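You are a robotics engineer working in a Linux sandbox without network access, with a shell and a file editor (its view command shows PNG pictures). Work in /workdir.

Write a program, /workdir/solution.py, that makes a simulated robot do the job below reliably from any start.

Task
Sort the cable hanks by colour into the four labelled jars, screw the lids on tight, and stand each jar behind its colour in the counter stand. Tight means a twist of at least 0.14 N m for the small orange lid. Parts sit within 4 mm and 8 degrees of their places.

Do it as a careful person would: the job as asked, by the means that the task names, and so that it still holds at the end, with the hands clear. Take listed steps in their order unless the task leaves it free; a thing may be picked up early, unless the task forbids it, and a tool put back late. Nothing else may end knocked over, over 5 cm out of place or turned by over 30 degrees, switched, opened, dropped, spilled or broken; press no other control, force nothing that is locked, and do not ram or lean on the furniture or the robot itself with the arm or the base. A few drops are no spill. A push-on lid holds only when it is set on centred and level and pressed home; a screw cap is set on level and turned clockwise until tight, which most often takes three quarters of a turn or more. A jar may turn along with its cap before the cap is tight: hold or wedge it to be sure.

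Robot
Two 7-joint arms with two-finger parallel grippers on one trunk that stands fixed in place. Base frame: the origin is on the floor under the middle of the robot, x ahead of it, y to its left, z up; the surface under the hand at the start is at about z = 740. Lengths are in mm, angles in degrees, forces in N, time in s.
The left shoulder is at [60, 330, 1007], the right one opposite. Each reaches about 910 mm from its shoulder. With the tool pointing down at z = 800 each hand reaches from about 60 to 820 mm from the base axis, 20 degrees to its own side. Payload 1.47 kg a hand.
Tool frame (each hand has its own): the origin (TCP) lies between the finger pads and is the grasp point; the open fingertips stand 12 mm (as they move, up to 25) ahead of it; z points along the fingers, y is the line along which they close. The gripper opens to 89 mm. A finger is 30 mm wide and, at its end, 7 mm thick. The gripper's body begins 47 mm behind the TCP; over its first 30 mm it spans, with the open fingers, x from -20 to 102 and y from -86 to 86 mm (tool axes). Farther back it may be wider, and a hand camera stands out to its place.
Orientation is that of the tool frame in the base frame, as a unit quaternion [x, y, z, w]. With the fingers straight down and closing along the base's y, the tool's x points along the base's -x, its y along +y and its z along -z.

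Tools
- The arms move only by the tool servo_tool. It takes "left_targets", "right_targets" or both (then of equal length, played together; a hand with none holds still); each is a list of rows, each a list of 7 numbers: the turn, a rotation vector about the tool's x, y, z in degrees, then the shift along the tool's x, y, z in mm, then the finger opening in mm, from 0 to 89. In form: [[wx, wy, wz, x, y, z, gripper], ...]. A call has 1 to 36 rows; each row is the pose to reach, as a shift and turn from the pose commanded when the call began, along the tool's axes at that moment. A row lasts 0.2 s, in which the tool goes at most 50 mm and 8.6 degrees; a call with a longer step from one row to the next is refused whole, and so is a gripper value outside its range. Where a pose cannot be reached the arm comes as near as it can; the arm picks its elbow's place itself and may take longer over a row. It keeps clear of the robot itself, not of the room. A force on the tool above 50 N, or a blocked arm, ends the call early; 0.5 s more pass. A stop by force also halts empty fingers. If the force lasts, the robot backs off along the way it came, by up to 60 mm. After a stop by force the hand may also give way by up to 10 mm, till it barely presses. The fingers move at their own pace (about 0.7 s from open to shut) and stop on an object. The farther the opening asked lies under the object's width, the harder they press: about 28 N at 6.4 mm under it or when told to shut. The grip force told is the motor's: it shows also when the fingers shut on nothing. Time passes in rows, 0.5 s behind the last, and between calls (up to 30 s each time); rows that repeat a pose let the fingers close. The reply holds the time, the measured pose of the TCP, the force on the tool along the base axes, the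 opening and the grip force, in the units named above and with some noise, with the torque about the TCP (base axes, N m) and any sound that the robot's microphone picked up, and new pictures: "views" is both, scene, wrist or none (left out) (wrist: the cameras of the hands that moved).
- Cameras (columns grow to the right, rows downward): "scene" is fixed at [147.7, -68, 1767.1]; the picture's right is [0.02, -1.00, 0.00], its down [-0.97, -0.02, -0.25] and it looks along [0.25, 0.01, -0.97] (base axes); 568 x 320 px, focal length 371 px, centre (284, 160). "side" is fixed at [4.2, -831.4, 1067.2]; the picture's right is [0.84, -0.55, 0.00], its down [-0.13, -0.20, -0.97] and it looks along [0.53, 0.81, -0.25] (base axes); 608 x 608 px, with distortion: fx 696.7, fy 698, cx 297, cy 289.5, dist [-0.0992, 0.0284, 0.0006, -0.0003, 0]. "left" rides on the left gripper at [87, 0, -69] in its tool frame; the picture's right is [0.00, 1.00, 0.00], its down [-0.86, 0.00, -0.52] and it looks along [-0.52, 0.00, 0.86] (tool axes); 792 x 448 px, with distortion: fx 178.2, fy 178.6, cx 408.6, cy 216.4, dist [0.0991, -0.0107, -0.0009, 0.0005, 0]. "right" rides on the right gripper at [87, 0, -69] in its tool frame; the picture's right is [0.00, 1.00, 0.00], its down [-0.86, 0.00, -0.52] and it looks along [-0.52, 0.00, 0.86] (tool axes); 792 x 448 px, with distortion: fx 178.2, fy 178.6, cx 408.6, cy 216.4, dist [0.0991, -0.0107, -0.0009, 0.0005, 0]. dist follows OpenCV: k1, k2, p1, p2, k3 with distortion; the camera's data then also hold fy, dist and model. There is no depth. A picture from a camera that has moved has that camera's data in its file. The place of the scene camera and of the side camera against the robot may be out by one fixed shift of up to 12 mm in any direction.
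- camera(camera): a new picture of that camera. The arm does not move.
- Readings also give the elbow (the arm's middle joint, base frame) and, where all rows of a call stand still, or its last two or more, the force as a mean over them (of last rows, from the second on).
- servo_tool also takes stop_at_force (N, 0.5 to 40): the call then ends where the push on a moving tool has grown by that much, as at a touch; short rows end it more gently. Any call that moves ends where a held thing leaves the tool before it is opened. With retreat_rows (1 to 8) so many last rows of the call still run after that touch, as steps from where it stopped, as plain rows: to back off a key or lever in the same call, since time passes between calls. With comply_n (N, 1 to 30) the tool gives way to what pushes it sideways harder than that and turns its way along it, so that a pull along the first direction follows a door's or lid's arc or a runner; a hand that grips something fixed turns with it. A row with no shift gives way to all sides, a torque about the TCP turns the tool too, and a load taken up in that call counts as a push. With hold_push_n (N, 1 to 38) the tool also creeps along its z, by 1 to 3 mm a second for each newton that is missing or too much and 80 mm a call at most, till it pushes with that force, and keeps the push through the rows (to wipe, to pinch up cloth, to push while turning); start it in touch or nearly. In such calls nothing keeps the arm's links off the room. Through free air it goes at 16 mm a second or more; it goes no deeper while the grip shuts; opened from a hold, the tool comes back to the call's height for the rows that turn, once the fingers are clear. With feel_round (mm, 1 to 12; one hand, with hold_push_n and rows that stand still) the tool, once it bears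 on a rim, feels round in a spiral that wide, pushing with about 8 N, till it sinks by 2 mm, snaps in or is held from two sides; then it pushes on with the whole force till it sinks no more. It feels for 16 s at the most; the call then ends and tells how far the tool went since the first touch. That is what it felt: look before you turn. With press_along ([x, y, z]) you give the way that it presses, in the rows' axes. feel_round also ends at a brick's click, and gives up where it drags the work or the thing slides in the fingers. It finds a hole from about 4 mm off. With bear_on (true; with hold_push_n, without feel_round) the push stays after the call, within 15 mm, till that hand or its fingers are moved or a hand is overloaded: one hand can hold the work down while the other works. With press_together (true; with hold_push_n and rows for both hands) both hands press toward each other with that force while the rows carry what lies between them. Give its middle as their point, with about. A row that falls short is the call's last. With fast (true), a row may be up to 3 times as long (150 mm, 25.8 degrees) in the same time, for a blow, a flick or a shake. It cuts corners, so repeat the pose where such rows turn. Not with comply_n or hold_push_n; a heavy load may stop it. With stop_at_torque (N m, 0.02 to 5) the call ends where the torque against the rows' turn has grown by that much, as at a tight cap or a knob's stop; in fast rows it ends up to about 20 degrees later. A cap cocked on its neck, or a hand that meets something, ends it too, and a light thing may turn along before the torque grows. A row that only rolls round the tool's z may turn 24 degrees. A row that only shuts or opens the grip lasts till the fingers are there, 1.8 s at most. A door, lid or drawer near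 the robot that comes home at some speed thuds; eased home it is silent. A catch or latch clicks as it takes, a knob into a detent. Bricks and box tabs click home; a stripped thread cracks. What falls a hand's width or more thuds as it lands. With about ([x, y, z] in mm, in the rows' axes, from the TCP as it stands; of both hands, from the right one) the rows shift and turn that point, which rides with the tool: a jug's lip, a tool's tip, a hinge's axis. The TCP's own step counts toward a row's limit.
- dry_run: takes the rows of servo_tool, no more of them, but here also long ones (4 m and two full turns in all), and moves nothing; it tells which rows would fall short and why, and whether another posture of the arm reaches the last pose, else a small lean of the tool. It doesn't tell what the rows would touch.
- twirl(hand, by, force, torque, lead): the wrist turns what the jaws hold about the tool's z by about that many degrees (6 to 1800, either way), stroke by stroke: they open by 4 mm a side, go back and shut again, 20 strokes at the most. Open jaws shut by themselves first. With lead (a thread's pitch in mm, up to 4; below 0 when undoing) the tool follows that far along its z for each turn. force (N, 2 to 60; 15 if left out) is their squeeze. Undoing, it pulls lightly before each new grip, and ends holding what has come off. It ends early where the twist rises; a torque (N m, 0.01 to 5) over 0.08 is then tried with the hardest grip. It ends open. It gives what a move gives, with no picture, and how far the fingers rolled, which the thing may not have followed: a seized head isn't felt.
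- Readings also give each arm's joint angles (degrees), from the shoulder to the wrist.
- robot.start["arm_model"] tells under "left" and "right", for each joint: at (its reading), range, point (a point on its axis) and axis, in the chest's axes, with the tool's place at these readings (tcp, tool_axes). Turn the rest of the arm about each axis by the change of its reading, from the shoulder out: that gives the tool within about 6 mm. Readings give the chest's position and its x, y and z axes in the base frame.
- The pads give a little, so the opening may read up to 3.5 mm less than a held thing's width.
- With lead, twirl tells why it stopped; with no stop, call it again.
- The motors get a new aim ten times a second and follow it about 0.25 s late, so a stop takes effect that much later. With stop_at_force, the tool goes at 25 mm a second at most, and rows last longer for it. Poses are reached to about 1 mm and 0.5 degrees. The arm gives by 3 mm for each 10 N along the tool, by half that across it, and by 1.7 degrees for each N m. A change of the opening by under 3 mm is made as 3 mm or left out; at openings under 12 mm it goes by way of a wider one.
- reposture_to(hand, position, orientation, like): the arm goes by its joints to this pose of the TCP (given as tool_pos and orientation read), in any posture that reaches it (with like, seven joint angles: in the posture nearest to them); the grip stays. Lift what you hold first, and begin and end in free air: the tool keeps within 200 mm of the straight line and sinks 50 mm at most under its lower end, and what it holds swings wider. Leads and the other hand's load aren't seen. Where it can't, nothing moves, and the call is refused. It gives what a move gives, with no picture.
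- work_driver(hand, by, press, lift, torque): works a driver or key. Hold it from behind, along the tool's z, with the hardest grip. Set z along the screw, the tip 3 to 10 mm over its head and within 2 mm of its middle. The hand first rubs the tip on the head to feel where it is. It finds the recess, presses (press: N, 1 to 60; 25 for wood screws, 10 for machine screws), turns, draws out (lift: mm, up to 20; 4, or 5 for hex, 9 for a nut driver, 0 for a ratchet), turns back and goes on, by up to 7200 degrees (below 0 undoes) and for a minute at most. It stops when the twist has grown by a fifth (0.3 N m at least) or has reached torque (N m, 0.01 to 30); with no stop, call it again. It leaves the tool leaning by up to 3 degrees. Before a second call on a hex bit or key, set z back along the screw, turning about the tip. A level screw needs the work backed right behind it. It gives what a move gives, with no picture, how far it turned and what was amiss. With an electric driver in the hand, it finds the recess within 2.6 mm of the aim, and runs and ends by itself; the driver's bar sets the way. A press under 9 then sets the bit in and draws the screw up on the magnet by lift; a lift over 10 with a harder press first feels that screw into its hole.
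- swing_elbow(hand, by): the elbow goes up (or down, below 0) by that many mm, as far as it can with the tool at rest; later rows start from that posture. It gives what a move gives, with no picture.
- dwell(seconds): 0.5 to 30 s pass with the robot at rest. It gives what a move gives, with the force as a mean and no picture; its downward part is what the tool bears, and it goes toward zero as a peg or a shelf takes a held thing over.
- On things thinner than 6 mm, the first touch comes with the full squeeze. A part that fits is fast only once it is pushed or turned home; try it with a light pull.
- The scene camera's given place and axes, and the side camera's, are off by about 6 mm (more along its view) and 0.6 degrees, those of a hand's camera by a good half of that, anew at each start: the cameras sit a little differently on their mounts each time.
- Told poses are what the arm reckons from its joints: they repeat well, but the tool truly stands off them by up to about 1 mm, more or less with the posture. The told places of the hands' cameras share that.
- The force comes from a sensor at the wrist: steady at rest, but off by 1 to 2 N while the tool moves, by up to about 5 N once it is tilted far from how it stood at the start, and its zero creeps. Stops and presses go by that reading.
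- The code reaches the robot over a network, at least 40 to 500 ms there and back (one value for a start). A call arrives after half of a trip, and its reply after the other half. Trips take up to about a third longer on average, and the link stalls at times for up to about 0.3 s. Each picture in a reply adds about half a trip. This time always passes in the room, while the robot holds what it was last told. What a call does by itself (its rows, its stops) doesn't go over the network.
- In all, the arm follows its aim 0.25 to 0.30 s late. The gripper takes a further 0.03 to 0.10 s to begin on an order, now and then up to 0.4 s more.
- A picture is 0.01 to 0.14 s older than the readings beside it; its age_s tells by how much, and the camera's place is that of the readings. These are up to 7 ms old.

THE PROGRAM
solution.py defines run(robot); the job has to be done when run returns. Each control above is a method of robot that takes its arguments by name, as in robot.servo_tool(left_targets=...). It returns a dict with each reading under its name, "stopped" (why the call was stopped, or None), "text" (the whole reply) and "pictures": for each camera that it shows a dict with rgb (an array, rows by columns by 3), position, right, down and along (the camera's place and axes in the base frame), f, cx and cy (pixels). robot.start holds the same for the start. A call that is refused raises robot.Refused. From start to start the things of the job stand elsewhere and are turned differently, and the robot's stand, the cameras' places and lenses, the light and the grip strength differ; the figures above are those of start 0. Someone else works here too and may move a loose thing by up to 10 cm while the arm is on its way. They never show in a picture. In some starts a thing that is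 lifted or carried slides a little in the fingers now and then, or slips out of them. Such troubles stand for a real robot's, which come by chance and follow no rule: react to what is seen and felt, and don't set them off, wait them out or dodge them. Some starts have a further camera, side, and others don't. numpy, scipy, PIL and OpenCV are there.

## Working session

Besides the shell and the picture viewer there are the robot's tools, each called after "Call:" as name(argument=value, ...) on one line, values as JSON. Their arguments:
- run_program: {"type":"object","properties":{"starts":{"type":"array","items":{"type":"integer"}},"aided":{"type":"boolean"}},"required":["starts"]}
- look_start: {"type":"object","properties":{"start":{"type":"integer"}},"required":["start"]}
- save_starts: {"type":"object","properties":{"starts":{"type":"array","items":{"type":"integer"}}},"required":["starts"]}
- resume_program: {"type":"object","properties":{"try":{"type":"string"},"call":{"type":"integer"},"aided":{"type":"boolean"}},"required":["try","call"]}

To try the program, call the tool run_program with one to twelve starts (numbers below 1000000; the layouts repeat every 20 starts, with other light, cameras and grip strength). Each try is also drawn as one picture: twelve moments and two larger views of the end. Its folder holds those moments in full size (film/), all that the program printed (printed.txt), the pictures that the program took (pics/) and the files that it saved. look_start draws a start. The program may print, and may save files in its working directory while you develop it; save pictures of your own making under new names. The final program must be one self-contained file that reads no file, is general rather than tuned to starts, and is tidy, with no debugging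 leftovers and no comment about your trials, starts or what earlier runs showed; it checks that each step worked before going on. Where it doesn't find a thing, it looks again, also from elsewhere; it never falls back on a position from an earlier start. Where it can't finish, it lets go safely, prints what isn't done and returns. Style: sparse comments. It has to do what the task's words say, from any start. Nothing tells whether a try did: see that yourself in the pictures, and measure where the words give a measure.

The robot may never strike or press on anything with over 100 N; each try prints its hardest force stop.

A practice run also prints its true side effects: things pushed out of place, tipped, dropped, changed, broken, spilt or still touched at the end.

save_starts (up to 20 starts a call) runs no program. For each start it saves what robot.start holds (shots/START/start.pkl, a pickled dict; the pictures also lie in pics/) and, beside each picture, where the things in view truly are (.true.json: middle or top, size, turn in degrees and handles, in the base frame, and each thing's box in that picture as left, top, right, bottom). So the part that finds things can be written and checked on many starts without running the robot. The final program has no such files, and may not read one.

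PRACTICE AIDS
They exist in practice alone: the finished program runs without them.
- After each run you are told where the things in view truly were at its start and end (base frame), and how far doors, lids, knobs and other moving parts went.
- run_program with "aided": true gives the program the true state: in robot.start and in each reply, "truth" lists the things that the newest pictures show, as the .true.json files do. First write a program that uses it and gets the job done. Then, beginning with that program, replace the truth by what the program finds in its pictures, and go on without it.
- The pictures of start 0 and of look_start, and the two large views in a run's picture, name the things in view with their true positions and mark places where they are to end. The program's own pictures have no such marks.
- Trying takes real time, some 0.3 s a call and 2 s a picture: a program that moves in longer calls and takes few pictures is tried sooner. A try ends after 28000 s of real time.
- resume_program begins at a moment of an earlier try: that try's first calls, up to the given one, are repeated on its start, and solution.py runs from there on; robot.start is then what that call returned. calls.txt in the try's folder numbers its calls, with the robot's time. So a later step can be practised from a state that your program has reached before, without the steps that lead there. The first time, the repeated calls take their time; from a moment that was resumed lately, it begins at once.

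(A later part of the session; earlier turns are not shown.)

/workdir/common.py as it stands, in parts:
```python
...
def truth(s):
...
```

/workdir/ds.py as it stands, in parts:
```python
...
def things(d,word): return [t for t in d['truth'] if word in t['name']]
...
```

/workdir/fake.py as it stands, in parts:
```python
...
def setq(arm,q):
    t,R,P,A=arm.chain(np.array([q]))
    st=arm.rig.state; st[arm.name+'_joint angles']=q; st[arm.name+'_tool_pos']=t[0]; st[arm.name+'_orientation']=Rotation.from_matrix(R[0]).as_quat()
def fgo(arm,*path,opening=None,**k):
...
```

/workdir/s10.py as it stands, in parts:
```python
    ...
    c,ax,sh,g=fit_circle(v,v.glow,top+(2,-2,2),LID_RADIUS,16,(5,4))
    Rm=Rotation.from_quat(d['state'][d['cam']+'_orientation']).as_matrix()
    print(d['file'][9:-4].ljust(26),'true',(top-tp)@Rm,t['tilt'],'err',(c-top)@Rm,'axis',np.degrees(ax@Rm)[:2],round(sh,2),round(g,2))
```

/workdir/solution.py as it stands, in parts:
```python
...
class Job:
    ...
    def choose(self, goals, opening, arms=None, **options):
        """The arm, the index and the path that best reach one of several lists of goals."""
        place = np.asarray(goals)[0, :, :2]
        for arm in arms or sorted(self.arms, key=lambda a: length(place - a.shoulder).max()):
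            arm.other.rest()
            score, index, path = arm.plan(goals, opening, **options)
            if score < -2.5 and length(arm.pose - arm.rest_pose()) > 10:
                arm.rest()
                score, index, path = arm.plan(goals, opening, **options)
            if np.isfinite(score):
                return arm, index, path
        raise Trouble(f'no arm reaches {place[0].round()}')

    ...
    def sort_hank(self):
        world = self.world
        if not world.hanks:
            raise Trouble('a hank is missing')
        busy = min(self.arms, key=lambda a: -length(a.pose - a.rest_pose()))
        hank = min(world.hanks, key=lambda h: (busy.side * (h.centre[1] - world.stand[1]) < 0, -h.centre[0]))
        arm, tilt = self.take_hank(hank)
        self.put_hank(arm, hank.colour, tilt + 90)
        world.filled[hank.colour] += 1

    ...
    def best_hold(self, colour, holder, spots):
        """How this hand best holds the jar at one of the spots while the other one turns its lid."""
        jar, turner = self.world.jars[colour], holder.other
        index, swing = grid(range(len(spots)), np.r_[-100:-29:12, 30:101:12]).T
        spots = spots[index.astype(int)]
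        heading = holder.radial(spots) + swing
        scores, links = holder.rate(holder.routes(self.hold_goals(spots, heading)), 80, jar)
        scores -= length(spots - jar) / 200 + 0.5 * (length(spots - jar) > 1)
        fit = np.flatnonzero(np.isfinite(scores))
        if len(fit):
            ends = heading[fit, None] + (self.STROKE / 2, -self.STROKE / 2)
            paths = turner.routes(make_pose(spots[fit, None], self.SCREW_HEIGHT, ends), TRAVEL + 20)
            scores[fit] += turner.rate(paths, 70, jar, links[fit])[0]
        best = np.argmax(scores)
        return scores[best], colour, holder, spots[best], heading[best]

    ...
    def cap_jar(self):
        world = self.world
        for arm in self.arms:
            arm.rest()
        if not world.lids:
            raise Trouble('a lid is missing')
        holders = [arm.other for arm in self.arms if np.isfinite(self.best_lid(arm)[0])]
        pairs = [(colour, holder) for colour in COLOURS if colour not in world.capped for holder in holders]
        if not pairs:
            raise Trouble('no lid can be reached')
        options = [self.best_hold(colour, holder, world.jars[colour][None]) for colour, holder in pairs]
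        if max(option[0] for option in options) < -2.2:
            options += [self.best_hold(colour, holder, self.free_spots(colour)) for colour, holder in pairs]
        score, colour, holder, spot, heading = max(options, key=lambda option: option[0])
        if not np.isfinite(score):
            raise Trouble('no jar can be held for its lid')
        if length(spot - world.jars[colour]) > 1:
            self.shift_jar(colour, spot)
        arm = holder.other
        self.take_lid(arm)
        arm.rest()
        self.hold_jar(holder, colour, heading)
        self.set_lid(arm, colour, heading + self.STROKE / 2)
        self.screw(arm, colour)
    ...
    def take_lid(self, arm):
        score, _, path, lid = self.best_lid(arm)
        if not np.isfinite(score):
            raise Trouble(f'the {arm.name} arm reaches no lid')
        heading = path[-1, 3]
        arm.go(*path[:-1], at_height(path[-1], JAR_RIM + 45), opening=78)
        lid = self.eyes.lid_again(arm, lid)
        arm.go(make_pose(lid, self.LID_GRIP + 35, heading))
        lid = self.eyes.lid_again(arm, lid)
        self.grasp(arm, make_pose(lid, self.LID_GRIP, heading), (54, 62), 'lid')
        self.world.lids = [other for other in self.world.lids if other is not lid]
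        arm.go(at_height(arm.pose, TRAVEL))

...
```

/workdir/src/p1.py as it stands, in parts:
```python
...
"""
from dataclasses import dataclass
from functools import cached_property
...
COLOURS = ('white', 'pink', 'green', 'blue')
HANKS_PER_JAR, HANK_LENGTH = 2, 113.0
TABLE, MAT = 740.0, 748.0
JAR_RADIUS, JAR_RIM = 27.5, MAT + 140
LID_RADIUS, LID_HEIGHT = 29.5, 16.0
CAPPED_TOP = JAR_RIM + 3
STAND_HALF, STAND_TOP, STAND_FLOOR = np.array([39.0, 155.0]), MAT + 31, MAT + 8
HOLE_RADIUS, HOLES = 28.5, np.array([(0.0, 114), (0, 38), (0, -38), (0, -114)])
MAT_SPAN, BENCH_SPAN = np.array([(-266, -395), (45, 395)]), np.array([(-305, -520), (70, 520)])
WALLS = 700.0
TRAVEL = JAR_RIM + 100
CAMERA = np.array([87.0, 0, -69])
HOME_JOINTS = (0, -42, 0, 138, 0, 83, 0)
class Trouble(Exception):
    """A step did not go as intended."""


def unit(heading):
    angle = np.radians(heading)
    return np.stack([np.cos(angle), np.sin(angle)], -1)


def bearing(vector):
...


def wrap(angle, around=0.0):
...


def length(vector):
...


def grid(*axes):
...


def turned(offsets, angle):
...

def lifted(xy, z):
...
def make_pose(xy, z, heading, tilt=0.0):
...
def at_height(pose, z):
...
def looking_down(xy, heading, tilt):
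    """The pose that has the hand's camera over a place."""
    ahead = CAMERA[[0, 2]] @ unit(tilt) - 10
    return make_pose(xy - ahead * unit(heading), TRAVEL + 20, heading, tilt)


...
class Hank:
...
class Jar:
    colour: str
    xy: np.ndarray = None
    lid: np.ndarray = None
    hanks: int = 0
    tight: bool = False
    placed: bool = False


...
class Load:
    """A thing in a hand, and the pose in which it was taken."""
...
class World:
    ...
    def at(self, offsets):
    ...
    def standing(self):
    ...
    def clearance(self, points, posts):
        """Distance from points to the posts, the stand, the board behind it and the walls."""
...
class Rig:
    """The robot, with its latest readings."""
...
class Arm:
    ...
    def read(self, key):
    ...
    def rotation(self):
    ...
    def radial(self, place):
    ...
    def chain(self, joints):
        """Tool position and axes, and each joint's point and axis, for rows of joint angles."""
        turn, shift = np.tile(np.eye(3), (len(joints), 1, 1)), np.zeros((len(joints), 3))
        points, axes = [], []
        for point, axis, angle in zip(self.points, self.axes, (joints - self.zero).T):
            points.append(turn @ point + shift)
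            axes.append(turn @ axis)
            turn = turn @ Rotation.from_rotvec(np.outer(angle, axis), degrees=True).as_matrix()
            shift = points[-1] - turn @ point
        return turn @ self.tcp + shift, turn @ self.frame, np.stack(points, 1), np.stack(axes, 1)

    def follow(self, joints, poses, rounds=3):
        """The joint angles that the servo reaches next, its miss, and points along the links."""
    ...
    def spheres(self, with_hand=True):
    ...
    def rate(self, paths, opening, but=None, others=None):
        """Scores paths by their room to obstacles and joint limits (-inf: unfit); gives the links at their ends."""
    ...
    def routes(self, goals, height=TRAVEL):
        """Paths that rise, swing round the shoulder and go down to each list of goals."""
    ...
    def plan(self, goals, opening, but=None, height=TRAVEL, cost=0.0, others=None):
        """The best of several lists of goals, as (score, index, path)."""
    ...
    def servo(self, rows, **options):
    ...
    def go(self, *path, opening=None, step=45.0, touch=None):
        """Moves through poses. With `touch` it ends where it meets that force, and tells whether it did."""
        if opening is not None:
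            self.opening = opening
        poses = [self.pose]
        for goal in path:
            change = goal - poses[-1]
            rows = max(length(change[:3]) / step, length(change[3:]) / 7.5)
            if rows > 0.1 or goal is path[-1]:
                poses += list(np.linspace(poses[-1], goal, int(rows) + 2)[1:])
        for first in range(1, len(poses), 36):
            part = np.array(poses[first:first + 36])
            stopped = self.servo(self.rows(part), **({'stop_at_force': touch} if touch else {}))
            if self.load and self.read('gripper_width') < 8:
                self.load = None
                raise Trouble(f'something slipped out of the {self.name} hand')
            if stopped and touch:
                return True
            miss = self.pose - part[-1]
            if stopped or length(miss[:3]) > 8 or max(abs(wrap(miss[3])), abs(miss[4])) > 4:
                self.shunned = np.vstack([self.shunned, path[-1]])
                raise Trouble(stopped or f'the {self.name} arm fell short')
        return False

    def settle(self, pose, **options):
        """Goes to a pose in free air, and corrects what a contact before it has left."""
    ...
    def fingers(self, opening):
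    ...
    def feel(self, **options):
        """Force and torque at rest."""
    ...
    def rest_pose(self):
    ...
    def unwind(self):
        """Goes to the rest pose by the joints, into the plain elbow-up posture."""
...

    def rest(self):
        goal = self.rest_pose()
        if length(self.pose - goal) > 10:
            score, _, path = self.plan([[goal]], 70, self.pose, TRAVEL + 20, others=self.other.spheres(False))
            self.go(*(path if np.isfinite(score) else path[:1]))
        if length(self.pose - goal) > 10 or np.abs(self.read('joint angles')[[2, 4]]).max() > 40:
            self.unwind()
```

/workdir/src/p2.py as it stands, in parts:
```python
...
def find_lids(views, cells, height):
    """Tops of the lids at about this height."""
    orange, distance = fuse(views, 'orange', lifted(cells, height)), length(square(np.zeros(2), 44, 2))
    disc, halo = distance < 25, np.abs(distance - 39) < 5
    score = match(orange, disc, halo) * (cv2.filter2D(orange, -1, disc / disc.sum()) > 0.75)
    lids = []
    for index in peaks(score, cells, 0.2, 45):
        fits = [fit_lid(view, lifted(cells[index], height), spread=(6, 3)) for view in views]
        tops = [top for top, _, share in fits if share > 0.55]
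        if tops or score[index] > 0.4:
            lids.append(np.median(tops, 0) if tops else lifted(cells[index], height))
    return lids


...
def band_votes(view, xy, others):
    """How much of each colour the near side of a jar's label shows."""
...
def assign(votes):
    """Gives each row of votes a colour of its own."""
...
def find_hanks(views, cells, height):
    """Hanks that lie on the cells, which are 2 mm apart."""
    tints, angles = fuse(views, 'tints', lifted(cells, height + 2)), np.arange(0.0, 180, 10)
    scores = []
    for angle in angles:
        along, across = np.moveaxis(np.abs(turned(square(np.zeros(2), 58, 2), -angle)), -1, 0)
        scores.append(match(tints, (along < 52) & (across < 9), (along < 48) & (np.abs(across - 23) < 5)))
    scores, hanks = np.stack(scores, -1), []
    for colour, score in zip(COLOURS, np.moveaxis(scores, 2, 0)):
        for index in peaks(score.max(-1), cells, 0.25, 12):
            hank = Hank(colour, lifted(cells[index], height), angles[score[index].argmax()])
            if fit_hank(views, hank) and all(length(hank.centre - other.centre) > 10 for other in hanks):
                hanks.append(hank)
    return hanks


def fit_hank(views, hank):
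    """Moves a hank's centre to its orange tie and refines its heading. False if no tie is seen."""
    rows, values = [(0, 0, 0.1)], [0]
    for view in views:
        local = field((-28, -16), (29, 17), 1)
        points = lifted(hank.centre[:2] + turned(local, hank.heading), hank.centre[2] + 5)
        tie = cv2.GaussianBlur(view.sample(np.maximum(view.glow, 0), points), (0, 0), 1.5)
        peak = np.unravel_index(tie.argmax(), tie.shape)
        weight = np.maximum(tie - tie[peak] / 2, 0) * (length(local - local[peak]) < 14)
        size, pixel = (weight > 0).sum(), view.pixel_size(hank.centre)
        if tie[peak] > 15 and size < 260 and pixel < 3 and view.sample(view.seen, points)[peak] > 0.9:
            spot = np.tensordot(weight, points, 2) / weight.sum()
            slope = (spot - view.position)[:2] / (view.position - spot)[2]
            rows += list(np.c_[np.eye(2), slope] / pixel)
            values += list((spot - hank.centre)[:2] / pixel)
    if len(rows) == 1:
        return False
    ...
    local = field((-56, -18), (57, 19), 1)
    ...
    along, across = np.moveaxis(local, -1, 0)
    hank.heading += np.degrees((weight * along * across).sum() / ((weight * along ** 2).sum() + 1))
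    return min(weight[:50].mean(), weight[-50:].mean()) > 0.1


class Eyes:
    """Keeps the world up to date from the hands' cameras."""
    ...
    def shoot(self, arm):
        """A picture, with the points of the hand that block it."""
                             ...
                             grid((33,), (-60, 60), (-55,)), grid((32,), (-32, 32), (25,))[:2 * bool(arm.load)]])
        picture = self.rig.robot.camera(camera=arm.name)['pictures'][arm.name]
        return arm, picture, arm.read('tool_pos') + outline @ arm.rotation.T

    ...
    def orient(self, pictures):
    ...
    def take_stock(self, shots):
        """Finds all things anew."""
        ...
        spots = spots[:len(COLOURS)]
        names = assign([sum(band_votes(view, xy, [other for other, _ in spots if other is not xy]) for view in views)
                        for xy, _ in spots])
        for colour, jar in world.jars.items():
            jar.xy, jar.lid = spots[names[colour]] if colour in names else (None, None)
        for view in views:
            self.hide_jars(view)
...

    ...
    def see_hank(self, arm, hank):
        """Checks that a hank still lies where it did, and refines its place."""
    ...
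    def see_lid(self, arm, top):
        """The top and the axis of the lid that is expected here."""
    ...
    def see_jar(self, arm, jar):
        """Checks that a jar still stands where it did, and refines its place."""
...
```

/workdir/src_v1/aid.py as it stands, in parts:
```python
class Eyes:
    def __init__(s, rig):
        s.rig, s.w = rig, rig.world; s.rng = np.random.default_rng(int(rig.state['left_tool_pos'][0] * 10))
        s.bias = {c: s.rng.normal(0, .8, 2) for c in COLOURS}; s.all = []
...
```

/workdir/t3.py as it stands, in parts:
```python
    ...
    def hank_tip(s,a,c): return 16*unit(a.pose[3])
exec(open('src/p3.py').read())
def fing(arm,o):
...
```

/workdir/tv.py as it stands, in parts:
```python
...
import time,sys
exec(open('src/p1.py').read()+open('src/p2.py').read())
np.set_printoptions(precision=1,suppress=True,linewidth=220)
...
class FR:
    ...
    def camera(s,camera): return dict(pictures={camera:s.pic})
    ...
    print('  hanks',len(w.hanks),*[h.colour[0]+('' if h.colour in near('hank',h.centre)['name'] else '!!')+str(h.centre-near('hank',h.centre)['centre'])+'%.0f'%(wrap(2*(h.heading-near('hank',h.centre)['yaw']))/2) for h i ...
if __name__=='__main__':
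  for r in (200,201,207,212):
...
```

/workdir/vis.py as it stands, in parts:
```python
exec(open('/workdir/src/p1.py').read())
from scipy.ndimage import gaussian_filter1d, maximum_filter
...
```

```bash
cd /workdir && python3 - <<'E'
s=open('src/p2.py').read()
s=s.replace('''        tops = [top for top, _, share in fits if share > 0.55]
        if tops or score[index] > 0.4:
            lids.append(np.median(tops, 0) if tops else lifted(cells[index], height))
''','''        tops = [top for top, _, share in fits if share > 0.45 and abs(top[2] - height) < 16]
        if len(tops) > 1:
            lids.append(np.median(tops, 0))
''')
s=s.replace('''            if fit_hank(views, hank) and all(length(hank.centre - other.centre) > 10 for other in hanks):
                hanks.append(hank)
''','''            if fit_hank(views, hank) and not any(
                    np.all(np.abs(turned((hank.centre - other.centre)[:2], -other.heading)) < (45, 12))
                    for other in hanks):
                hanks.append(hank)
''')
s=s.replace('''    return min(weight[:50].mean(), weight[-50:].mean()) > 0.1''','''    return min(weight[:50].mean(), weight[-50:].mean()) > 0.1 and TABLE - 5 < hank.centre[2] < STAND_TOP + 15''')
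s=s.replace('''        names = assign([sum(band_votes(view, xy, [other for other, _ in spots if other is not xy]) for view in views)
                        for xy, _ in spots])
        for colour, jar in world.jars.items():
            jar.xy, jar.lid = spots[names[colour]] if colour in names else (None, None)
''','''        votes = [sum(band_votes(view, xy, [other for other, _ in spots if other is not xy]) for view in views)
                 + [jar.xy is not None and length(jar.xy - xy) < 12 for jar in world.jars.values()]
                 for xy, _ in spots]
        names = assign(votes)
        for colour, jar in world.jars.items():
            jar.xy, jar.lid = spots[names[colour]] if colour in names else (None, None)
            jar.placed = (jar.lid is not None and colour in world.holes and abs(jar.lid[2] - PLACED_TOP) < 6
                          and length(world.offset(jar.lid) - world.holes[colour]) < 6)
''')
open('src/p2.py','w').write(s)
s=open('src/p1.py').read()
s=s.replace('''CAPPED_TOP = JAR_RIM + 3
STAND_HALF, STAND_TOP, STAND_FLOOR = np.array([39.0, 155.0]), MAT + 31, MAT + 8
''','''STAND_HALF, STAND_TOP, STAND_FLOOR = np.array([39.0, 155.0]), MAT + 31, MAT + 8
CAPPED_TOP, PLACED_TOP = MAT + 143, STAND_FLOOR + 143
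''')
s=s.replace('''    """A step did not go as intended."""
''','''    """A step did not go as intended."""


class OutOfReach(Trouble):
    """No arm has a clear way there."""
''')
s=s.replace('''    hanks: int = 0
''','''    hanks: int = 0
    turned: float = 0.0
''')
open('src/p1.py','w').write(s)
s=open('src/p1.py').read().replace("from dataclasses","from contextlib import suppress\nfrom dataclasses"); open('src/p1.py','w').write(s)
E
cat > src/p3.py <<'E'


class Job:
    STATIONS = ((-110, 150), (-190, 290), (-50, 300), (-210, 60))
    HANK_GRIP_ALONG, HANK_GRIP_HEIGHT, HANK_HOVER = 44.0, 30.0, JAR_RIM + 130
    HOLD_HEIGHT, HOLD_TILT, HOLD_AHEAD = MAT + 67, 80.0, 6.0
    SCREW_HEIGHT, STROKE, THREAD_PITCH, TIGHT = JAR_RIM + 10, 90.0, 3.3, 0.21

    def __init__(self, robot):
        self.rig = Rig(robot)
        self.world, self.arms, self.eyes = self.rig.world, self.rig.arms, Eyes(self.rig)
        self.setbacks, self.surveyed, self.dice = 0, False, np.random.default_rng(0)

    def run(self):
        world, jars = self.world, self.world.jars.values()
        self.find_bench()
        if not self.persist(self.sort_hank, lambda: not world.hanks and min(j.hanks for j in jars) >= HANKS_PER_JAR):
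            if world.hanks or len(world.standing()) < len(COLOURS):
                return
        if self.persist(self.cap_jar, lambda: all(jar.tight for jar in jars)):
            self.persist(self.stand_jar, lambda: all(jar.placed for jar in jars))

    def find_bench(self):
        robot = self.rig.robot
        pictures = robot.start['pictures'].values()
        for arm in self.arms:
            arm.go(at_height(arm.pose, max(arm.pose[2], TRAVEL + 70)))
        for shift in (0, -70, 140, 70):
            if self.eyes.orient(pictures):
                break
            for arm in self.arms:
                arm.go(arm.pose + (shift, 0, 0, 0, 0))
            pictures = [robot.camera(camera=name)['pictures'][name] for name in ('left', 'right', 'scene')]
        else:
            self.world.stand = None
            raise Trouble('the stand was not found')
        for arm in self.arms:
            arm.unwind()

    def persist(self, step, finished):
        """Repeats a step until a fresh survey shows it finished, recovering from trouble on the way."""
        self.setbacks = 0
        for _ in range(40):
            try:
                if self.setbacks:
                    self.recover()
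                elif not self.world.holes or finished() and not self.surveyed:
                    self.survey()
                if finished():
                    return True
                self.surveyed = False
                step()
                self.setbacks = 0
            except Trouble as trouble:
                print(f'Setback: {trouble}.')
                self.setbacks += 1
                if self.setbacks > 6:
                    break
        return False

    def recover(self):
        self.withdraw()
        for arm in self.arms:
            if arm.load and (self.setbacks > 2 or isinstance(arm.load.thing, Jar)):
                self.put_back(arm)
        self.survey()

    def withdraw(self):
        """Takes both hands clear, the one that holds a jar from the side last."""
        for arm in sorted(self.arms, key=lambda a: a.pose[4]):
            if not arm.load and not arm.opening:
                arm.fingers(min(89, arm.read('gripper_width') + 14))
            arm.go(at_height(arm.pose, max(arm.pose[2], TRAVEL + 55 if arm.load else TRAVEL)))
            arm.rest()

    def put_back(self, arm):
        origin = arm.load.origin
        arm.go(*arm.routes([[at_height(origin, origin[2] + 25)]], TRAVEL + 55)[0])
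        arm.go(origin, touch=3, step=5)
        self.let_go(arm, min(89, arm.read('gripper_width') + 16))
        arm.go(at_height(arm.pose, TRAVEL))
        arm.rest()

    def finish(self):
        if self.world.stand is None:
            return
        for _ in range(3):
            with suppress(Trouble):
                self.withdraw()
                for arm in self.arms:
                    if arm.load:
                        self.put_back(arm)
                break

    def report(self):
        for jar in self.world.jars.values():
            if jar.hanks < HANKS_PER_JAR or any(hank.colour == jar.colour for hank in self.world.hanks):
                print(f'Not done: not all {jar.colour} hanks are known to be in their jar.')
            if not jar.tight:
                print(f'Not done: the lid of the {jar.colour} jar is not tight.')
            if not jar.placed:
                print(f'Not done: the {jar.colour} jar is not in the stand.')

    def survey(self):
        """Each hand turns on the spot over its half of the bench; after setbacks it also looks from elsewhere."""
        shots = []
        for arm in self.arms:
            shots += self.sweep(arm, self.STATIONS[0])
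            if self.setbacks > 1:
                with suppress(OutOfReach):
                    shots += self.sweep(arm, self.STATIONS[1 + (self.setbacks - 2) % 3])
        self.eyes.take_stock(shots)
        if not self.world.holes:
            raise Trouble('the labels of the stand could not be read')
        if len(self.world.standing()) < len(COLOURS):
            raise Trouble('a jar is missing')
        self.surveyed = True

    def sweep(self, arm, station):
        ahead, aside, swing = grid((0, 30, 60), (-40, 0, 40), (-135, 135, -105, 105, -60, 60)).T
        spots = self.world.at(np.c_[station[0] + ahead, arm.side * (station[1] + aside)])[:, None]
        goals = make_pose(spots, TRAVEL + 35, arm.radial(spots) + np.outer(swing, np.linspace(-1, 1, 4)))
        _, _, path = self.choose(goals, 89, [arm], cost=(ahead + abs(aside) - 2 * abs(swing) + 270) / 40)
        shots = []
        for leg in (path[:4], *path[4:, None]):
            arm.go(*leg)
            shots.append(self.eyes.shoot(arm))
        return shots

    def variety(self, count):
        """Random costs that make a retry differ from the attempt before it."""
        return self.dice.uniform(0, 0.5 * max(self.setbacks - 1, 0), count)

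    def choose(self, goals, opening, arms=None, cost=0.0, **options):
        """The arm, the index and the path that best reach one of several lists of goals."""
        place, cost = goals[0, :, :2], cost + self.variety(len(goals))
        for arm in arms or sorted((a for a in self.arms if not a.load), key=lambda a: length(place - a.shoulder).max()):
            arm.other.rest()
            score, index, path = arm.plan(goals, opening, cost=cost, **options)
            if score < -2.5 and not arm.resting():
                arm.rest()
                score, index, path = arm.plan(goals, opening, cost=cost, **options)
            if np.isfinite(score):
                return arm, index, path
        raise OutOfReach(f'no arm has a clear way to {place[-1].round()}')

    def grasp(self, arm, pose, widths, thing):
        arm.go(at_height(pose, pose[2] + 32))
        if arm.go(pose, touch=6, step=5) and arm.pose[2] > pose[2] + 4:
            raise Trouble(f'the {arm.name} hand met something on its way down')
        if not widths[0] < arm.fingers(0) < widths[1]:
            raise Trouble(f'the {arm.name} hand did not close on what it reached for')
        arm.load = Load(thing, pose.copy())

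    def let_go(self, arm, opening):
        arm.load = None
        arm.fingers(opening)

    def sort_hank(self):
        world, loaded = self.world, [arm for arm in self.arms if arm.load]
        if not loaded and not world.hanks:
            raise Trouble('a hank is missing')
        busy = max(self.arms, key=lambda arm: length(arm.pose - arm.rest_pose()))
        if loaded:
            hank = loaded[0].load.thing
        else:
            order = [(busy.side * v < 0, -u) for u, v in (world.offset(hank.centre) for hank in world.hanks)]
            hank = world.hanks[sorted(range(len(order)), key=order.__getitem__)[self.setbacks // 2 % len(order)]]
        try:
            self.put_hank(loaded[0] if loaded else self.take_hank(hank))
        except OutOfReach:
            self.make_room(world.jars[hank.colour].xy if any(arm.load for arm in self.arms) else hank.centre[:2])

    def hank_grasp(self, hank, heading, tilt):
        """The fingers take the hank near its end and lean over it, so that it can be swung to hang straight down."""
        heading = heading + wrap(2 * (hank.heading - heading)) / 2
        xy = hank.centre[:2] + self.HANK_GRIP_ALONG * unit(heading)
        floor = max(self.world.floor(spot) for spot in np.reshape(xy, (-1, 2)))
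        return make_pose(xy, max(floor + self.HANK_GRIP_HEIGHT, hank.centre[2] + 15), heading, tilt)

    def take_hank(self, hank):
        turn, tilt = grid((0, 180), (-35, -25, -15)).T
        goals = self.hank_grasp(hank, hank.heading + turn, tilt)[:, None]
        arm, _, path = self.choose(goals, 48, but=hank.centre, cost=(tilt + 35) / 20)
        arm.go(*path[:-1], at_height(path[-1], JAR_RIM + 60), opening=48)
        self.eyes.see_hank(arm, hank)
        self.grasp(arm, self.hank_grasp(hank, *path[-1, 3:]), (10, 36), hank)
        self.world.hanks.remove(hank)
        arm.go(at_height(arm.pose, TRAVEL))
        return arm

    def put_hank(self, arm):
        hank, origin = arm.load.thing, arm.load.origin
        jar, headings = self.world.jars[hank.colour], np.arange(-180.0, 180, 15)

        def entry(heading, z, aside=(0, 0)):
            offset = (hank.centre[2] - origin[2] + aside[0]) * unit(heading) + aside[1] * unit(heading + 90)
            return make_pose(jar.xy + offset, z, heading, origin[4] + 90)

        low = JAR_RIM + 32
        goals = np.stack([looking_down(jar.xy, headings, 15), entry(headings, self.HANK_HOVER), entry(headings, low)], 1)
        _, _, path = self.choose(goals, 48, [arm], but=jar.xy, height=TRAVEL + 20)
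        arm.go(*path[:4])
        self.eyes.see_jar(arm, jar)
        heading = path[-1, 3]
        for aside in ((0, 0), (9, 0), (-9, 0), (0, 7), (0, -7), (18, 0), (-18, 0)):
            arm.go(entry(heading, self.HANK_HOVER, aside))
            if not arm.go(entry(heading, low, aside), touch=2.5, step=5) or arm.pose[2] < low + 8:
                break
            arm.go(at_height(arm.pose, self.HANK_HOVER))
        else:
            raise Trouble(f'the hank does not go into the {jar.colour} jar')
        self.let_go(arm, 48)
        jar.hanks += 1
        arm.go(at_height(arm.pose, TRAVEL))

    def cap_jar(self):
        for arm in self.arms:
            arm.rest()
        loaded = [arm for arm in self.arms if arm.load]
        turners = loaded or [arm for arm in self.arms if self.world.lids and np.isfinite(self.best_lid(arm)[0])]
        pairs = [(jar, arm.other) for jar in self.world.standing() for arm in self.arms
                 if not jar.tight and (arm in turners if jar.lid is None else not loaded)]
        if not pairs:
            if not self.world.lids:
                raise Trouble('a lid is missing')
            return self.make_room(self.world.lids[0][:2])
        jar, holder, heading = self.prepare_hold(pairs)
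        arm = holder.other
        if jar.lid is None and not arm.load:
            self.take_lid(arm)
        arm.rest()
        self.hold_jar(holder, jar, heading)
        self.screw(arm, jar, self.seat_lid(arm, jar, heading + self.STROKE / 2))
        arm.fingers(76)
        arm.rest()
        holder.fingers(80)
        holder.go(*self.hold_goals(jar.xy, holder.pose[3])[1::-1])

    def prepare_hold(self, pairs):
        """Chooses a jar, the hand that holds it and its heading. A jar that stands awkwardly is shifted first."""
        options = [self.best_hold(jar, holder, jar.xy[None]) for jar, holder in pairs]
        if max(option[0] for option in options) < -2.2:
            options += [self.best_hold(jar, holder, self.free_spots(jar)) for jar, holder in pairs]
        for score, jar, holder, spot, heading in sorted(options, key=lambda option: -option[0]):
            if np.isfinite(score):
                with suppress(OutOfReach):
                    if length(spot - jar.xy) > 1:
                        self.shift_jar(jar, spot)
                    return jar, holder, heading
        raise OutOfReach('no jar can be held for its lid')

    def hold_goals(self, spot, heading):
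        place = spot - self.HOLD_AHEAD * unit(heading)
        return np.stack([looking_down(spot, heading, 15), make_pose(place, TRAVEL, heading, self.HOLD_TILT),
                         make_pose(place, self.HOLD_HEIGHT, heading, self.HOLD_TILT)], -2)

    def best_hold(self, jar, holder, spots):
        """How this hand best holds the jar at one of the spots while the other one turns its lid."""
        turner = holder.other
        index, swing = grid(range(len(spots)), np.r_[-100:-29:12, 30:101:12]).T
        spots = spots[index.astype(int)]
        heading, way = holder.radial(spots) + swing, length(spots - jar.xy)
        scores, links = holder.rate(holder.routes(self.hold_goals(spots, heading)), 80, jar.xy)
        scores -= way / 200 + 0.5 * (way > 1) + self.variety(len(way))
        fit = np.flatnonzero(np.isfinite(scores))
        if len(fit):
            first, last = heading[fit] + self.STROKE / 2, heading[fit] - self.STROKE / 2
            goals = [looking_down(spots[fit], first, 0), make_pose(spots[fit], JAR_RIM + 70, first),
                     make_pose(spots[fit], self.SCREW_HEIGHT, first), make_pose(spots[fit], self.SCREW_HEIGHT, last)]
            scores[fit] += turner.rate(turner.routes(np.stack(goals, 1), TRAVEL + 20), 70, jar.xy, links[fit])[0]
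        best = np.argmax(scores)
        return scores[best], jar, holder, spots[best], heading[best]

    def lid_grasp(self, top, heading):
        return make_pose(top[:2], max(top[2] + 7, self.world.floor(top) + 22), heading)

    def best_lid(self, arm):
        headings = np.arange(-180.0, 180, 20)
        plans = [(*arm.plan(self.lid_grasp(lid, headings)[:, None], 78, but=lid,
                            cost=length(lid[:2] - arm.shoulder) / 100 + self.variety(len(headings))), lid)
                 for lid in self.world.lids]
        return max(plans, key=lambda plan: plan[0])

    def take_lid(self, arm):
        arm.other.rest()
        score, _, path, lid = self.best_lid(arm)
        if not np.isfinite(score):
            raise OutOfReach(f'the {arm.name} arm reaches no lid')
        arm.go(*path[:-1], at_height(path[-1], lid[2] + 110), opening=78)
        top, _ = self.eyes.see_lid(arm, lid)
        self.grasp(arm, self.lid_grasp(lifted(top[:2], lid[2]), path[-1, 3]), (54, 62), 'lid')
        self.world.lids = [other for other in self.world.lids if other is not lid]
        arm.go(at_height(arm.pose, TRAVEL))

    def hold_jar(self, holder, jar, heading):
        _, _, path = self.choose(self.hold_goals(jar.xy, heading)[None], 80, [holder], but=jar.xy)
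        holder.go(*path[:4], opening=80)
        self.eyes.see_jar(holder, jar)
        _, above, pose = self.hold_goals(jar.xy, path[-1, 3])
        holder.go(above, at_height(pose, JAR_RIM + 30))
        holder.go(pose, step=15)
        if not 48 < holder.fingers(0) < 58:
            raise Trouble(f'the fingers did not close on the {jar.colour} jar')

    def seat_lid(self, arm, jar, heading):
        """Gets the lid to sit level on the jar's thread. Gives the pose from which to turn it."""
        path = arm.routes([[looking_down(jar.xy, heading, 0)]], TRAVEL + 20)[0]
        heading = path[-1, 3]
        arm.go(*path)
        self.eyes.see_jar(arm, jar)
        for _ in range(3):
            if arm.load:
                pose = self.level_load(arm, make_pose(jar.xy, JAR_RIM + 60, heading), LID_HEIGHT)
                pose[2] += JAR_RIM
                self.insert(arm, pose, JAR_RIM, 8, 1.2)
                self.let_go(arm, 72)
                jar.lid, jar.turned = lifted(jar.xy, JAR_RIM + 8), 0.0
            else:
                arm.go(make_pose(jar.xy, JAR_RIM + 70, heading), make_pose(jar.xy, JAR_RIM + 35, heading), opening=72)
            top, axis = self.eyes.see_lid(arm, lifted(jar.xy, jar.lid[2]))
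            if jar.turned > 90 or top[2] < JAR_RIM + 11 and length(axis[:2]) < 0.08:
                return make_pose(top[:2], self.SCREW_HEIGHT, heading)
            self.grasp(arm, self.lid_grasp(top, heading), (54, 62), 'lid')
        raise Trouble(f'the lid does not sit level on the {jar.colour} jar')

    def level_load(self, arm, pose, height):
        """Measures how the load with a lid on top sits in the fingers.

        Gives the pose that holds it upright over the place of the given pose, with its bottom at a height of zero.
        """
        aim, pose = pose[:2].copy(), pose.copy()
        for _ in range(3):
            arm.go(pose)
            top, axis = self.eyes.see_lid(arm, arm.pose[:3] + (0, 0, 6 if height > LID_HEIGHT else -6))
            lean = np.degrees(axis[:2] @ unit(pose[3]))
            if abs(lean) < 2.5:
                break
            pose[4] += lean
        pose[:3] = arm.pose[:3] + lifted(aim, height) - top
        return pose

    def insert(self, arm, pose, edge, depth, stride):
        """Lowers the load into place from the pose in which it would rest on an edge.

        Where it catches, the torque tells on which side, and the next try is a stride toward that side.
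        """
        pose, above, sunk, last = pose.copy(), pose[2] + 4, pose[2] - 0.7 * depth, np.zeros(2)
        for _ in range(12):
            arm.settle(at_height(pose, above), step=20)
            idle = arm.feel()
            arm.go(at_height(pose, pose[2] - depth - 6), touch=3, step=3)
            if arm.pose[2] > sunk:
                force, torque = arm.feel(hold_push_n=5, press_along=(-arm.rotation[2]).tolist()) - idle
            if arm.pose[2] <= sunk:
                arm.go(at_height(arm.pose, pose[2] - depth - 6), touch=3, step=3)
                return
            side = unit(bearing((edge - arm.pose[2]) * force[:2] + 1000 * np.array([-torque[1], torque[0]])))
            if side @ last < -0.3:
                stride *= 0.7
            pose[:2], last = pose[:2] + stride * side, side
            arm.go(at_height(arm.pose, above))
        raise Trouble(f'what the {arm.name} hand holds does not go into its place')

    def screw(self, arm, jar, start):
        torque = 0.0
        while torque < self.TIGHT:
            if jar.turned > 900:
                raise Trouble(f'the lid of the {jar.colour} jar does not tighten')
            arm.fingers(69)
            arm.servo([[0, 0, part * (arm.pose[3] - start[3]) / 4, 0, 0, 0, 69] for part in range(1, 5)])
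            arm.go(start)
            idle = arm.feel()
            if not 54 < arm.fingers(0) < 62:
                raise Trouble(f'the fingers did not close on the lid of the {jar.colour} jar')
            start[:2] += self.off_centre(arm, arm.feel() - idle)
            if torque < 0.08:
                load = self.twist(arm, self.STROKE, 0.8, stop_at_torque=0.1) - idle
                start[:2] += self.off_centre(arm, load)
                torque = load[1, 2]
            else:
                torque = 0.08
            while 0.08 <= torque < self.TIGHT and start[3] - arm.pose[3] < self.STROKE + 5:
                torque = (self.twist(arm, 3, 0) - idle)[1, 2]
            jar.turned += start[3] - arm.pose[3]
        if jar.turned < 180:
            self.twist(arm, arm.pose[3] - start[3], 0)
            jar.turned = 0.0
            raise Trouble(f'the lid of the {jar.colour} jar binds too early')
        jar.tight, jar.lid = True, lifted(jar.xy, CAPPED_TOP)

    @staticmethod
    def off_centre(arm, load):
        """The shift that eases the pull of the held lid along the fingers' closing line."""
        closing = arm.rotation[:2, 1]
        return closing * np.clip(load[0, :2] @ closing / 4, -1.5, 1.5)

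    def twist(self, arm, angle, push, **options):
        """Turns the lid clockwise, following its thread. Gives the force and torque after it."""
        angles = np.linspace(0, angle, int(abs(angle) / 9.5) + 2)[1:]
        arm.servo([[0, 0, a, 0, 0, push + self.THREAD_PITCH * a / 360, 0] for a in angles], **options)
        return arm.feel()

    def free_spots(self, jar):
        spots = self.world.at(grid(np.arange(-225, -79, 20), np.arange(-250, 251, 25)))
        room = self.world.clearance(lifted(spots, MAT), self.world.posts(jar.xy) + (0, 0, 20, 0))
        return np.vstack([jar.xy, spots[room > JAR_RADIUS + 14]])

    def make_room(self, place):
        """Shifts the jar nearest to a place that no hand gets at, to an open spot toward the middle."""
        world = self.world
        jar = min((jar for jar in world.standing() if not jar.placed), key=lambda j: length(j.xy - place))
        spots = self.free_spots(jar)
        spots = spots[length(spots - place) > length(jar.xy - place) + 50]
        room = np.minimum(world.clearance(lifted(spots, MAT), world.posts(jar.xy)), 80)
        costs = 0.2 * np.abs(world.offset(spots)[:, 1]) + 0.1 * length(spots - jar.xy) - room
        for spot in spots[np.argsort(costs)][:12:2]:
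            with suppress(OutOfReach):
                return self.shift_jar(jar, spot)
        raise OutOfReach(f'the {jar.colour} jar cannot be moved out of the way')

    def lane(self, jar, target, lift):
        """A waypoint and a lift that take a jar to the target clear of the other things."""
        world = self.world
        vias = np.vstack([(jar.xy + target) / 2, world.at(grid(np.arange(-250, 1, 15), np.arange(-300, 301, 15)))])
        part = np.linspace(0, 1, 25)[:, None, None]
        track = np.concatenate([jar.xy + part * (vias - jar.xy), target + part * (vias - target)])
        posts = world.posts(jar.xy)
        for height in (lift, max(lift, STAND_TOP - MAT + 10)):
            tall = posts[posts[:, 3] > MAT + height - 3]
            room = (length(track[:, :, None] - tall[:, :2]) - tall[:, 2]).min(2) - LID_RADIUS
            if height < STAND_TOP - MAT:
                room = np.minimum(room, world.clearance(lifted(track, MAT), []) - LID_RADIUS)
            need = min(14, room[[0, 25]].min() - 1)
            cost = np.where(room.min(0) > need, length(vias - jar.xy) + length(vias - target), np.inf)
            if np.isfinite(cost.min()):
                return vias[np.argmin(cost)], height
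        return vias[0], PLACED_TOP - MAT + 12

    def fetch_jar(self, jar, target, lift):
        """Takes a jar from above and carries it low to the target. Gives the arm."""
        grip = JAR_RIM - 18 if jar.lid is None else max(jar.lid[2] - 6, JAR_RIM - 3)
        via, height = self.lane(jar, target, lift)
        first, turn, tilt = grid(np.arange(-180, 180, 20), (-60, -30, 0, 30, 60), (0, 15, 30)).T
        stops = [(jar.xy, JAR_RIM + 70 - grip, 0), (jar.xy, 0, 0), (jar.xy, height, 0), (via, height, 0.5),
                 (target, height, 1), (target, lift, 1), (target, 0, 1)]
        goals = [make_pose(xy, grip + up, first + part * turn, tilt) for xy, up, part in stops]
        goals = np.stack([looking_down(jar.xy, first, tilt), *goals], 1)
        arm, _, path = self.choose(goals, 72, but=jar.xy, cost=tilt / 40)
        arm.go(*path[:4], opening=76)
        self.eyes.see_jar(arm, jar)
        path[4:7, :2] = jar.xy
        arm.go(path[4])
        self.grasp(arm, path[5], (48, 62), jar)
        arm.go(*path[6:-1], step=25)
        return arm

    def shift_jar(self, jar, spot):
        arm = self.fetch_jar(jar, spot, 6)
        arm.go(at_height(arm.pose, arm.load.origin[2] - 3), touch=3, step=3)
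        jar.xy = arm.pose[:2]
        self.let_go(arm, 76)
        arm.go(at_height(arm.pose, JAR_RIM + 50), step=30)
        arm.rest()

    def stand_jar(self):
        world = self.world
        waiting = sorted((jar for jar in world.standing() if not jar.placed),
                         key=lambda jar: length(world.offset(jar.xy) - world.holes[jar.colour]))
        jar = waiting[self.setbacks // 2 % len(waiting)]
        hole = world.at(world.holes[jar.colour])
        try:
            arm = self.fetch_jar(jar, hole, STAND_TOP - MAT + 10)
        except OutOfReach:
            return self.make_room(jar.xy)
        pose = self.level_load(arm, make_pose(hole, *arm.pose[2:]), CAPPED_TOP - MAT)
        pose[2] += STAND_TOP
        self.insert(arm, pose, STAND_TOP, STAND_TOP - STAND_FLOOR, -2.0)
        self.let_go(arm, 72)
        jar.xy, jar.lid, jar.placed = hole, lifted(hole, PLACED_TOP), True
        arm.go(at_height(arm.pose, TRAVEL), step=30)


def run(robot):
    job = Job(robot)
    try:
        job.run()
    except Trouble as trouble:
        print(f'Stopped: {trouble}.')
    job.finish()
    job.report()
E
python3 - <<'E'
s=open('/workdir/src/p1.py').read()
a=s.index('    def rest(self):')
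s=s[:a]+'''    def resting(self):
        return length(self.pose - self.rest_pose()) < 10

    def rest(self):
        if not self.resting():
            score, _, path = self.plan([[self.rest_pose()]], 70, self.pose, TRAVEL + 20, others=self.other.spheres(False))
            self.go(*(path if np.isfinite(score) else path[:1]))
        if not self.resting() or np.abs(self.read('joint angles')[[2, 4]]).max() > 40:
            self.unwind()
'''
open('/workdir/src/p1.py','w').write(s)
E
cat > t5.py <<'E'
"""offline planning test with a kinematic stand-in"""
import sys,time
from common import load,truth
exec(open('src/p1.py').read()+open('src/p2.py').read()+open('src/p3.py').read())
class FR:
    class Refused(Exception): pass
    def __init__(s,n): s.start=load(n)
def setq(arm,q):
    t,R,P,A=arm.chain(np.array([q]))
    st=arm.rig.state; st[arm.name+'_joint angles']=q; st[arm.name+'_tool_pos']=t[0]; st[arm.name+'_orientation']=Rotation.from_matrix(R[0]).as_quat()
def fgo(arm,*path,opening=None,**k):
    if opening is not None: arm.opening=opening
    q=arm.read('joint angles')[None]; p=arm.pose; n=0
    for g in path:
        c=g-p; m=int(max(length(c[:3])/45,length(c[3:])/7.5))+1
        for x in np.linspace(p,g,m+1)[1:]: q=arm.follow(q,x[None])[0]
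        p=g; n+=m
    setq(arm,q[0]); arm.rig.t+=n*.2+.8
    if length(arm.pose[:3]-p[:3])>8: raise Trouble('short')
def funwind(arm):
    setq(arm,arm.follow(np.array([HOME_JOINTS],float),arm.rest_pose()[None],25)[0][0]); arm.rig.t+=4; arm.rig.unw+=1
Arm.go=fgo; Arm.unwind=funwind
def fing(arm,o): arm.opening=o; arm.rig.t+=1.3; return 55.
Arm.fingers=fing
def fgrasp(self,arm,pose,widths,thing):
    arm.go(pose); arm.rig.t+=3; arm.opening=0; arm.load=Load(thing,pose.copy()); EV.append(arm.name[0]+('%d'%pose[4] if pose[4] not in (0,-35) else ''))
    disturb(self,thing)
def disturb(job,thing): pass
Job.grasp=fgrasp
def fscrew(self,arm,jar,start):
    arm.go(start); arm.go(start-(0,0,0,90,0)); arm.rig.t+=45; jar.tight=True; jar.lid=lifted(jar.xy,891); EV.append('cap:'+jar.colour[0]+str(self.world.offset(jar.xy).round()))
Job.screw=fscrew
Job.insert=lambda self,arm,pose,edge,depth,stride: arm.go(at_height(pose,pose[2]-depth))
Job.level_load=lambda self,arm,pose,h: at_height(pose,h+(7 if h<20 else -6))
os=Job.shift_jar
def sh(self,jar,spot): os(self,jar,spot); EV.append('SHIFT')
Job.shift_jar=sh
ol=Job.lane
def fl(self,j,t,l):
    r=ol(self,j,t,l)
    if r[1]>50: EV.append('HIGH')
    return r
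Job.lane=fl
Eyes.shoot=lambda s,a: EV.append('%d'%a.pose[3]) if V else None
Eyes.take_stock=lambda s,x: None
Eyes.see_hank=lambda s,a,h: None
Eyes.see_lid=lambda s,a,t: (t,np.array([0,0,1.]))
Eyes.see_jar=lambda s,a,j: None
def make(n):
    j=Job(FR(n)); rig=j.rig; rig.t=0; rig.unw=0; w=rig.world; T=truth(n)
    w.hanks=[Hank(t['name'].split()[0],np.array(t['centre']),t['yaw']) for t in T if 'hank' in t['name']]
    w.lids=[np.array(t['centre'])+(0,0,8) for t in T if 'lid' in t['name']]
    for t in T:
        if 'jar' in t['name']: w.jars[t['name'].split()[0]].xy=np.array(t['centre'][:2])
    w.stand=np.mean([h.centre[:2] for h in w.hanks],0)+[136,0]
    w.holes={c:HOLES[i] for i,c in enumerate(COLOURS)}
    j.find_bench=lambda: [a.unwind() for a in rig.arms]
    return j
V=0
if __name__=='__main__':
  for n in map(int,sys.argv[1:]):
    EV=[]; j=make(n); t0=time.time(); j.run(); j.report()
    print(n,j.world.stand,round(j.rig.t),j.rig.unw,round(time.time()-t0),*EV,flush=True)
E
export OMP_NUM_THREADS=1; (python3 t5.py 0 1 2 3 4 5 6 7 8 9 > o1.txt 2>&1 &  python3 t5.py 10 11 12 13 14 15 16 17 18 19 > o2.txt 2>&1; wait); cat o1.txt o2.txt | cut -c1-250
```

```text
Traceback (most recent call last):
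  File "/workdir/t5.py", line 62, in <module>
    EV=[]; j=make(n); t0=time.time(); j.run(); j.report()
                                      ~~~~~^^
  File "<string>", line 796, in run
  File "<string>", line 828, in persist
  File "<string>", line 1004, in cap_jar
  File "<string>", line 1025, in prepare_hold
  File "/workdir/t5.py", line 36, in sh
    def sh(self,jar,spot): os(self,jar,spot); EV.append('SHIFT')
                           ~~^^^^^^^^^^^^^^^
  File "<string>", line 1235, in shift_jar
  File "<string>", line 1224, in fetch_jar
  File "<string>", line 80, in looking_down
ValueError: matmul: Input operand 1 has a mismatch in its core dimension 0, with gufunc signature (n?,k),(k,m?)->(n?,m?) (size 270 is different from 2)
Setback: no arm has a clear way to [513.  39.].
Traceback (most recent call last):
  File "/workdir/t5.py", line 62, in <module>
    EV=[]; j=make(n); t0=time.time(); j.run(); j.report()
                                      ~~~~~^^
  File "<string>", line 796, in run
  File "<string>", line 828, in persist
  File "<string>", line 1004, in cap_jar
  File "<string>", line 1025, in prepare_hold
  File "/workdir/t5.py", line 36, in sh
    def sh(self,jar,spot): os(self,jar,spot); EV.append('SHIFT')
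                           ~~^^^^^^^^^^^^^^^
  File "<string>", line 1235, in shift_jar
  File "<string>", line 1224, in fetch_jar
  File "<string>", line 80, in looking_down
ValueError: matmul: Input operand 1 has a mismatch in its core dimension 0, with gufunc signature (n?,k),(k,m?)->(n?,m?) (size 270 is different from 2)
```

```bash
cd /workdir && python3 - <<'E'
s=open('src/p1.py').read()
s=s.replace('''    ahead = CAMERA[[0, 2]] @ unit(tilt) - 10
''','''    ahead = unit(tilt) @ CAMERA[[0, 2], None] - 10
''')
open('src/p1.py','w').write(s)
E
export OMP_NUM_THREADS=1; (python3 t5.py 0 1 2 3 4 5 6 7 8 9 > o1.txt 2>&1 &  python3 t5.py 10 11 12 13 14 15 16 17 18 19 > o2.txt 2>&1; wait); cat o1.txt o2.txt | cut -c1-250
```

```text
0 [549. -65.] 772 3 13 r r r r-25 l l l l-25 l cap:p[-76. 195.] r cap:g[-131. -100.] r SHIFT r cap:w[ -85. -250.] l SHIFT r cap:b[-85.  75.] r l r r
1 [ 499. -115.] 799 2 21 r r r r l l l-15 l-25 r SHIFT r cap:g[ -85. -100.] r SHIFT r cap:b[-85.  25.] r SHIFT r cap:w[-125. -225.] r cap:p[-76. 195.] r r l r
Setback: no arm has a clear way to [468. 285.].
2 [599.  85.] 837 4 16 l l l l r r r r-25 r cap:w[ -76. -195.] l cap:b[-131.  100.] l SHIFT l r15 SHIFT cap:p[-165.  200.] r SHIFT r cap:g[-225. -200.] l l l l
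3 [499.  35.] 830 5 19 r r r r l l l l r SHIFT r cap:w[-105. -225.] r SHIFT r cap:g[-125. -125.] l SHIFT l cap:p[-85. 250.] l cap:b[-124.   92.] r l l r
Setback: no jar can be held for its lid.
Setback: no jar can be held for its lid.
Setback: no jar can be held for its lid.
Setback: no jar can be held for its lid.
Setback: no jar can be held for its lid.
4 [499.  85.] 1151 4 28 r r r r-25 l l l l r SHIFT r cap:g[-105. -100.] r SHIFT l cap:w[-165. -225.] l SHIFT r cap:b[-125.    0.] l cap:p[-65. 207.] l l l l
5 [599. -15.] 735 4 7 r r r r-25 l l l l-25 l cap:p[-76. 195.] r cap:g[-113. -100.] l cap:b[-131.  100.] r cap:w[ -76. -195.] r l r r15
6 [599.  35.] 757 3 10 r r r r-25 l l l l-25 r cap:w[ -62. -210.] l cap:b[-128.  113.] l cap:g[-131. -100.] l SHIFT l cap:p[-125.  225.] r l l r15
Setback: no arm has a clear way to [ 459. -312.].
7 [ 649. -115.] 826 6 12 l l r SHIFT l l r r r r l cap:p[-76. 195.] r cap:g[-125. -114.] r SHIFT r cap:w[-185. -200.] l cap:b[-131.  100.] r l15 r r
8 [549.  35.] 803 3 16 l l l l r r r r-25 l cap:b[-122.   91.] l SHIFT l cap:p[-85. 250.] r SHIFT l cap:g[-125.   -0.] r SHIFT l cap:w[-105. -150.] r l HIGH r l
Setback: no arm has a clear way to [ 512. -214.].
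9 [ 649. -115.] 793 6 14 l l r SHIFT l l r r r r l cap:p[-89. 200.] r cap:g[-131. -100.] l cap:b[-131.  100.] r cap:w[-125.   -0.] r r HIGH r r
Setback: no arm has a clear way to [513.  39.].
10 [649. -65.] 796 4 10 l l l l r r r r l cap:p[-76. 195.] r cap:g[-131. -100.] l cap:b[-131.  100.] r SHIFT r cap:w[-205. -225.] r l15 r r15
11 [ 649. -115.] 783 7 12 r r r r l l r SHIFT l l l cap:p[-76. 195.] r SHIFT l cap:b[-185.  225.] r cap:w[-125.   -0.] r cap:g[-131. -100.] r r l15 r
Setback: no arm has a clear way to [458. 283.].
Setback: short.
12 [649.  85.] 864 3 11 r r r l SHIFT r l l l l r cap:w[ -76. -195.] r cap:g[-131. -100.] l cap:b[-131.  100.] l SHIFT l cap:p[-185.  200.] l l l l
13 [499. -15.] 815 4 19 r r r r l l l l-25 l SHIFT l cap:p[-105.  250.] r SHIFT r cap:g[-85. -50.] r cap:w[ -95. -206.] l SHIFT l cap:b[-85. 125.] r l r r
14 [549.  35.] 749 3 10 r r r r-25 l l l l r cap:w[ -68. -212.] l cap:b[-131.  100.] r cap:g[-131. -100.] l SHIFT l cap:p[-125.  200.] r l r r
15 [549. -15.] 747 2 10 r r r r-25 l l l l-25 l cap:p[-76. 195.] r cap:g[-131. -100.] l cap:b[-131.  100.] r SHIFT r cap:w[ -85. -250.] r l r r
16 [649.  35.] 762 4 10 r r r r l l l l r cap:w[ -76. -195.] l cap:g[-131. -100.] l cap:b[-131.  100.] l SHIFT l cap:p[-165.  200.] r l r r30
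17 [549. -15.] 743 4 8 l l l l-25 r r r r-25 r cap:w[ -96. -209.] l cap:p[-76. 195.] l cap:b[-131.  100.] r cap:g[-131. -100.] r l r r
Setback: no arm has a clear way to [513.  39.].
18 [649. -65.] 792 2 10 l l l l r r r r-25 l cap:p[-76. 195.] l cap:b[-131.  100.] r cap:g[-131. -100.] r SHIFT r cap:w[-165. -200.] r l15 r r15
19 [649. -65.] 757 3 11 l l l l r r r r l cap:p[-76. 195.] l cap:b[-131.  100.] r SHIFT l cap:g[-225.   50.] r cap:w[ -92. -188.] l15 r r r15
```

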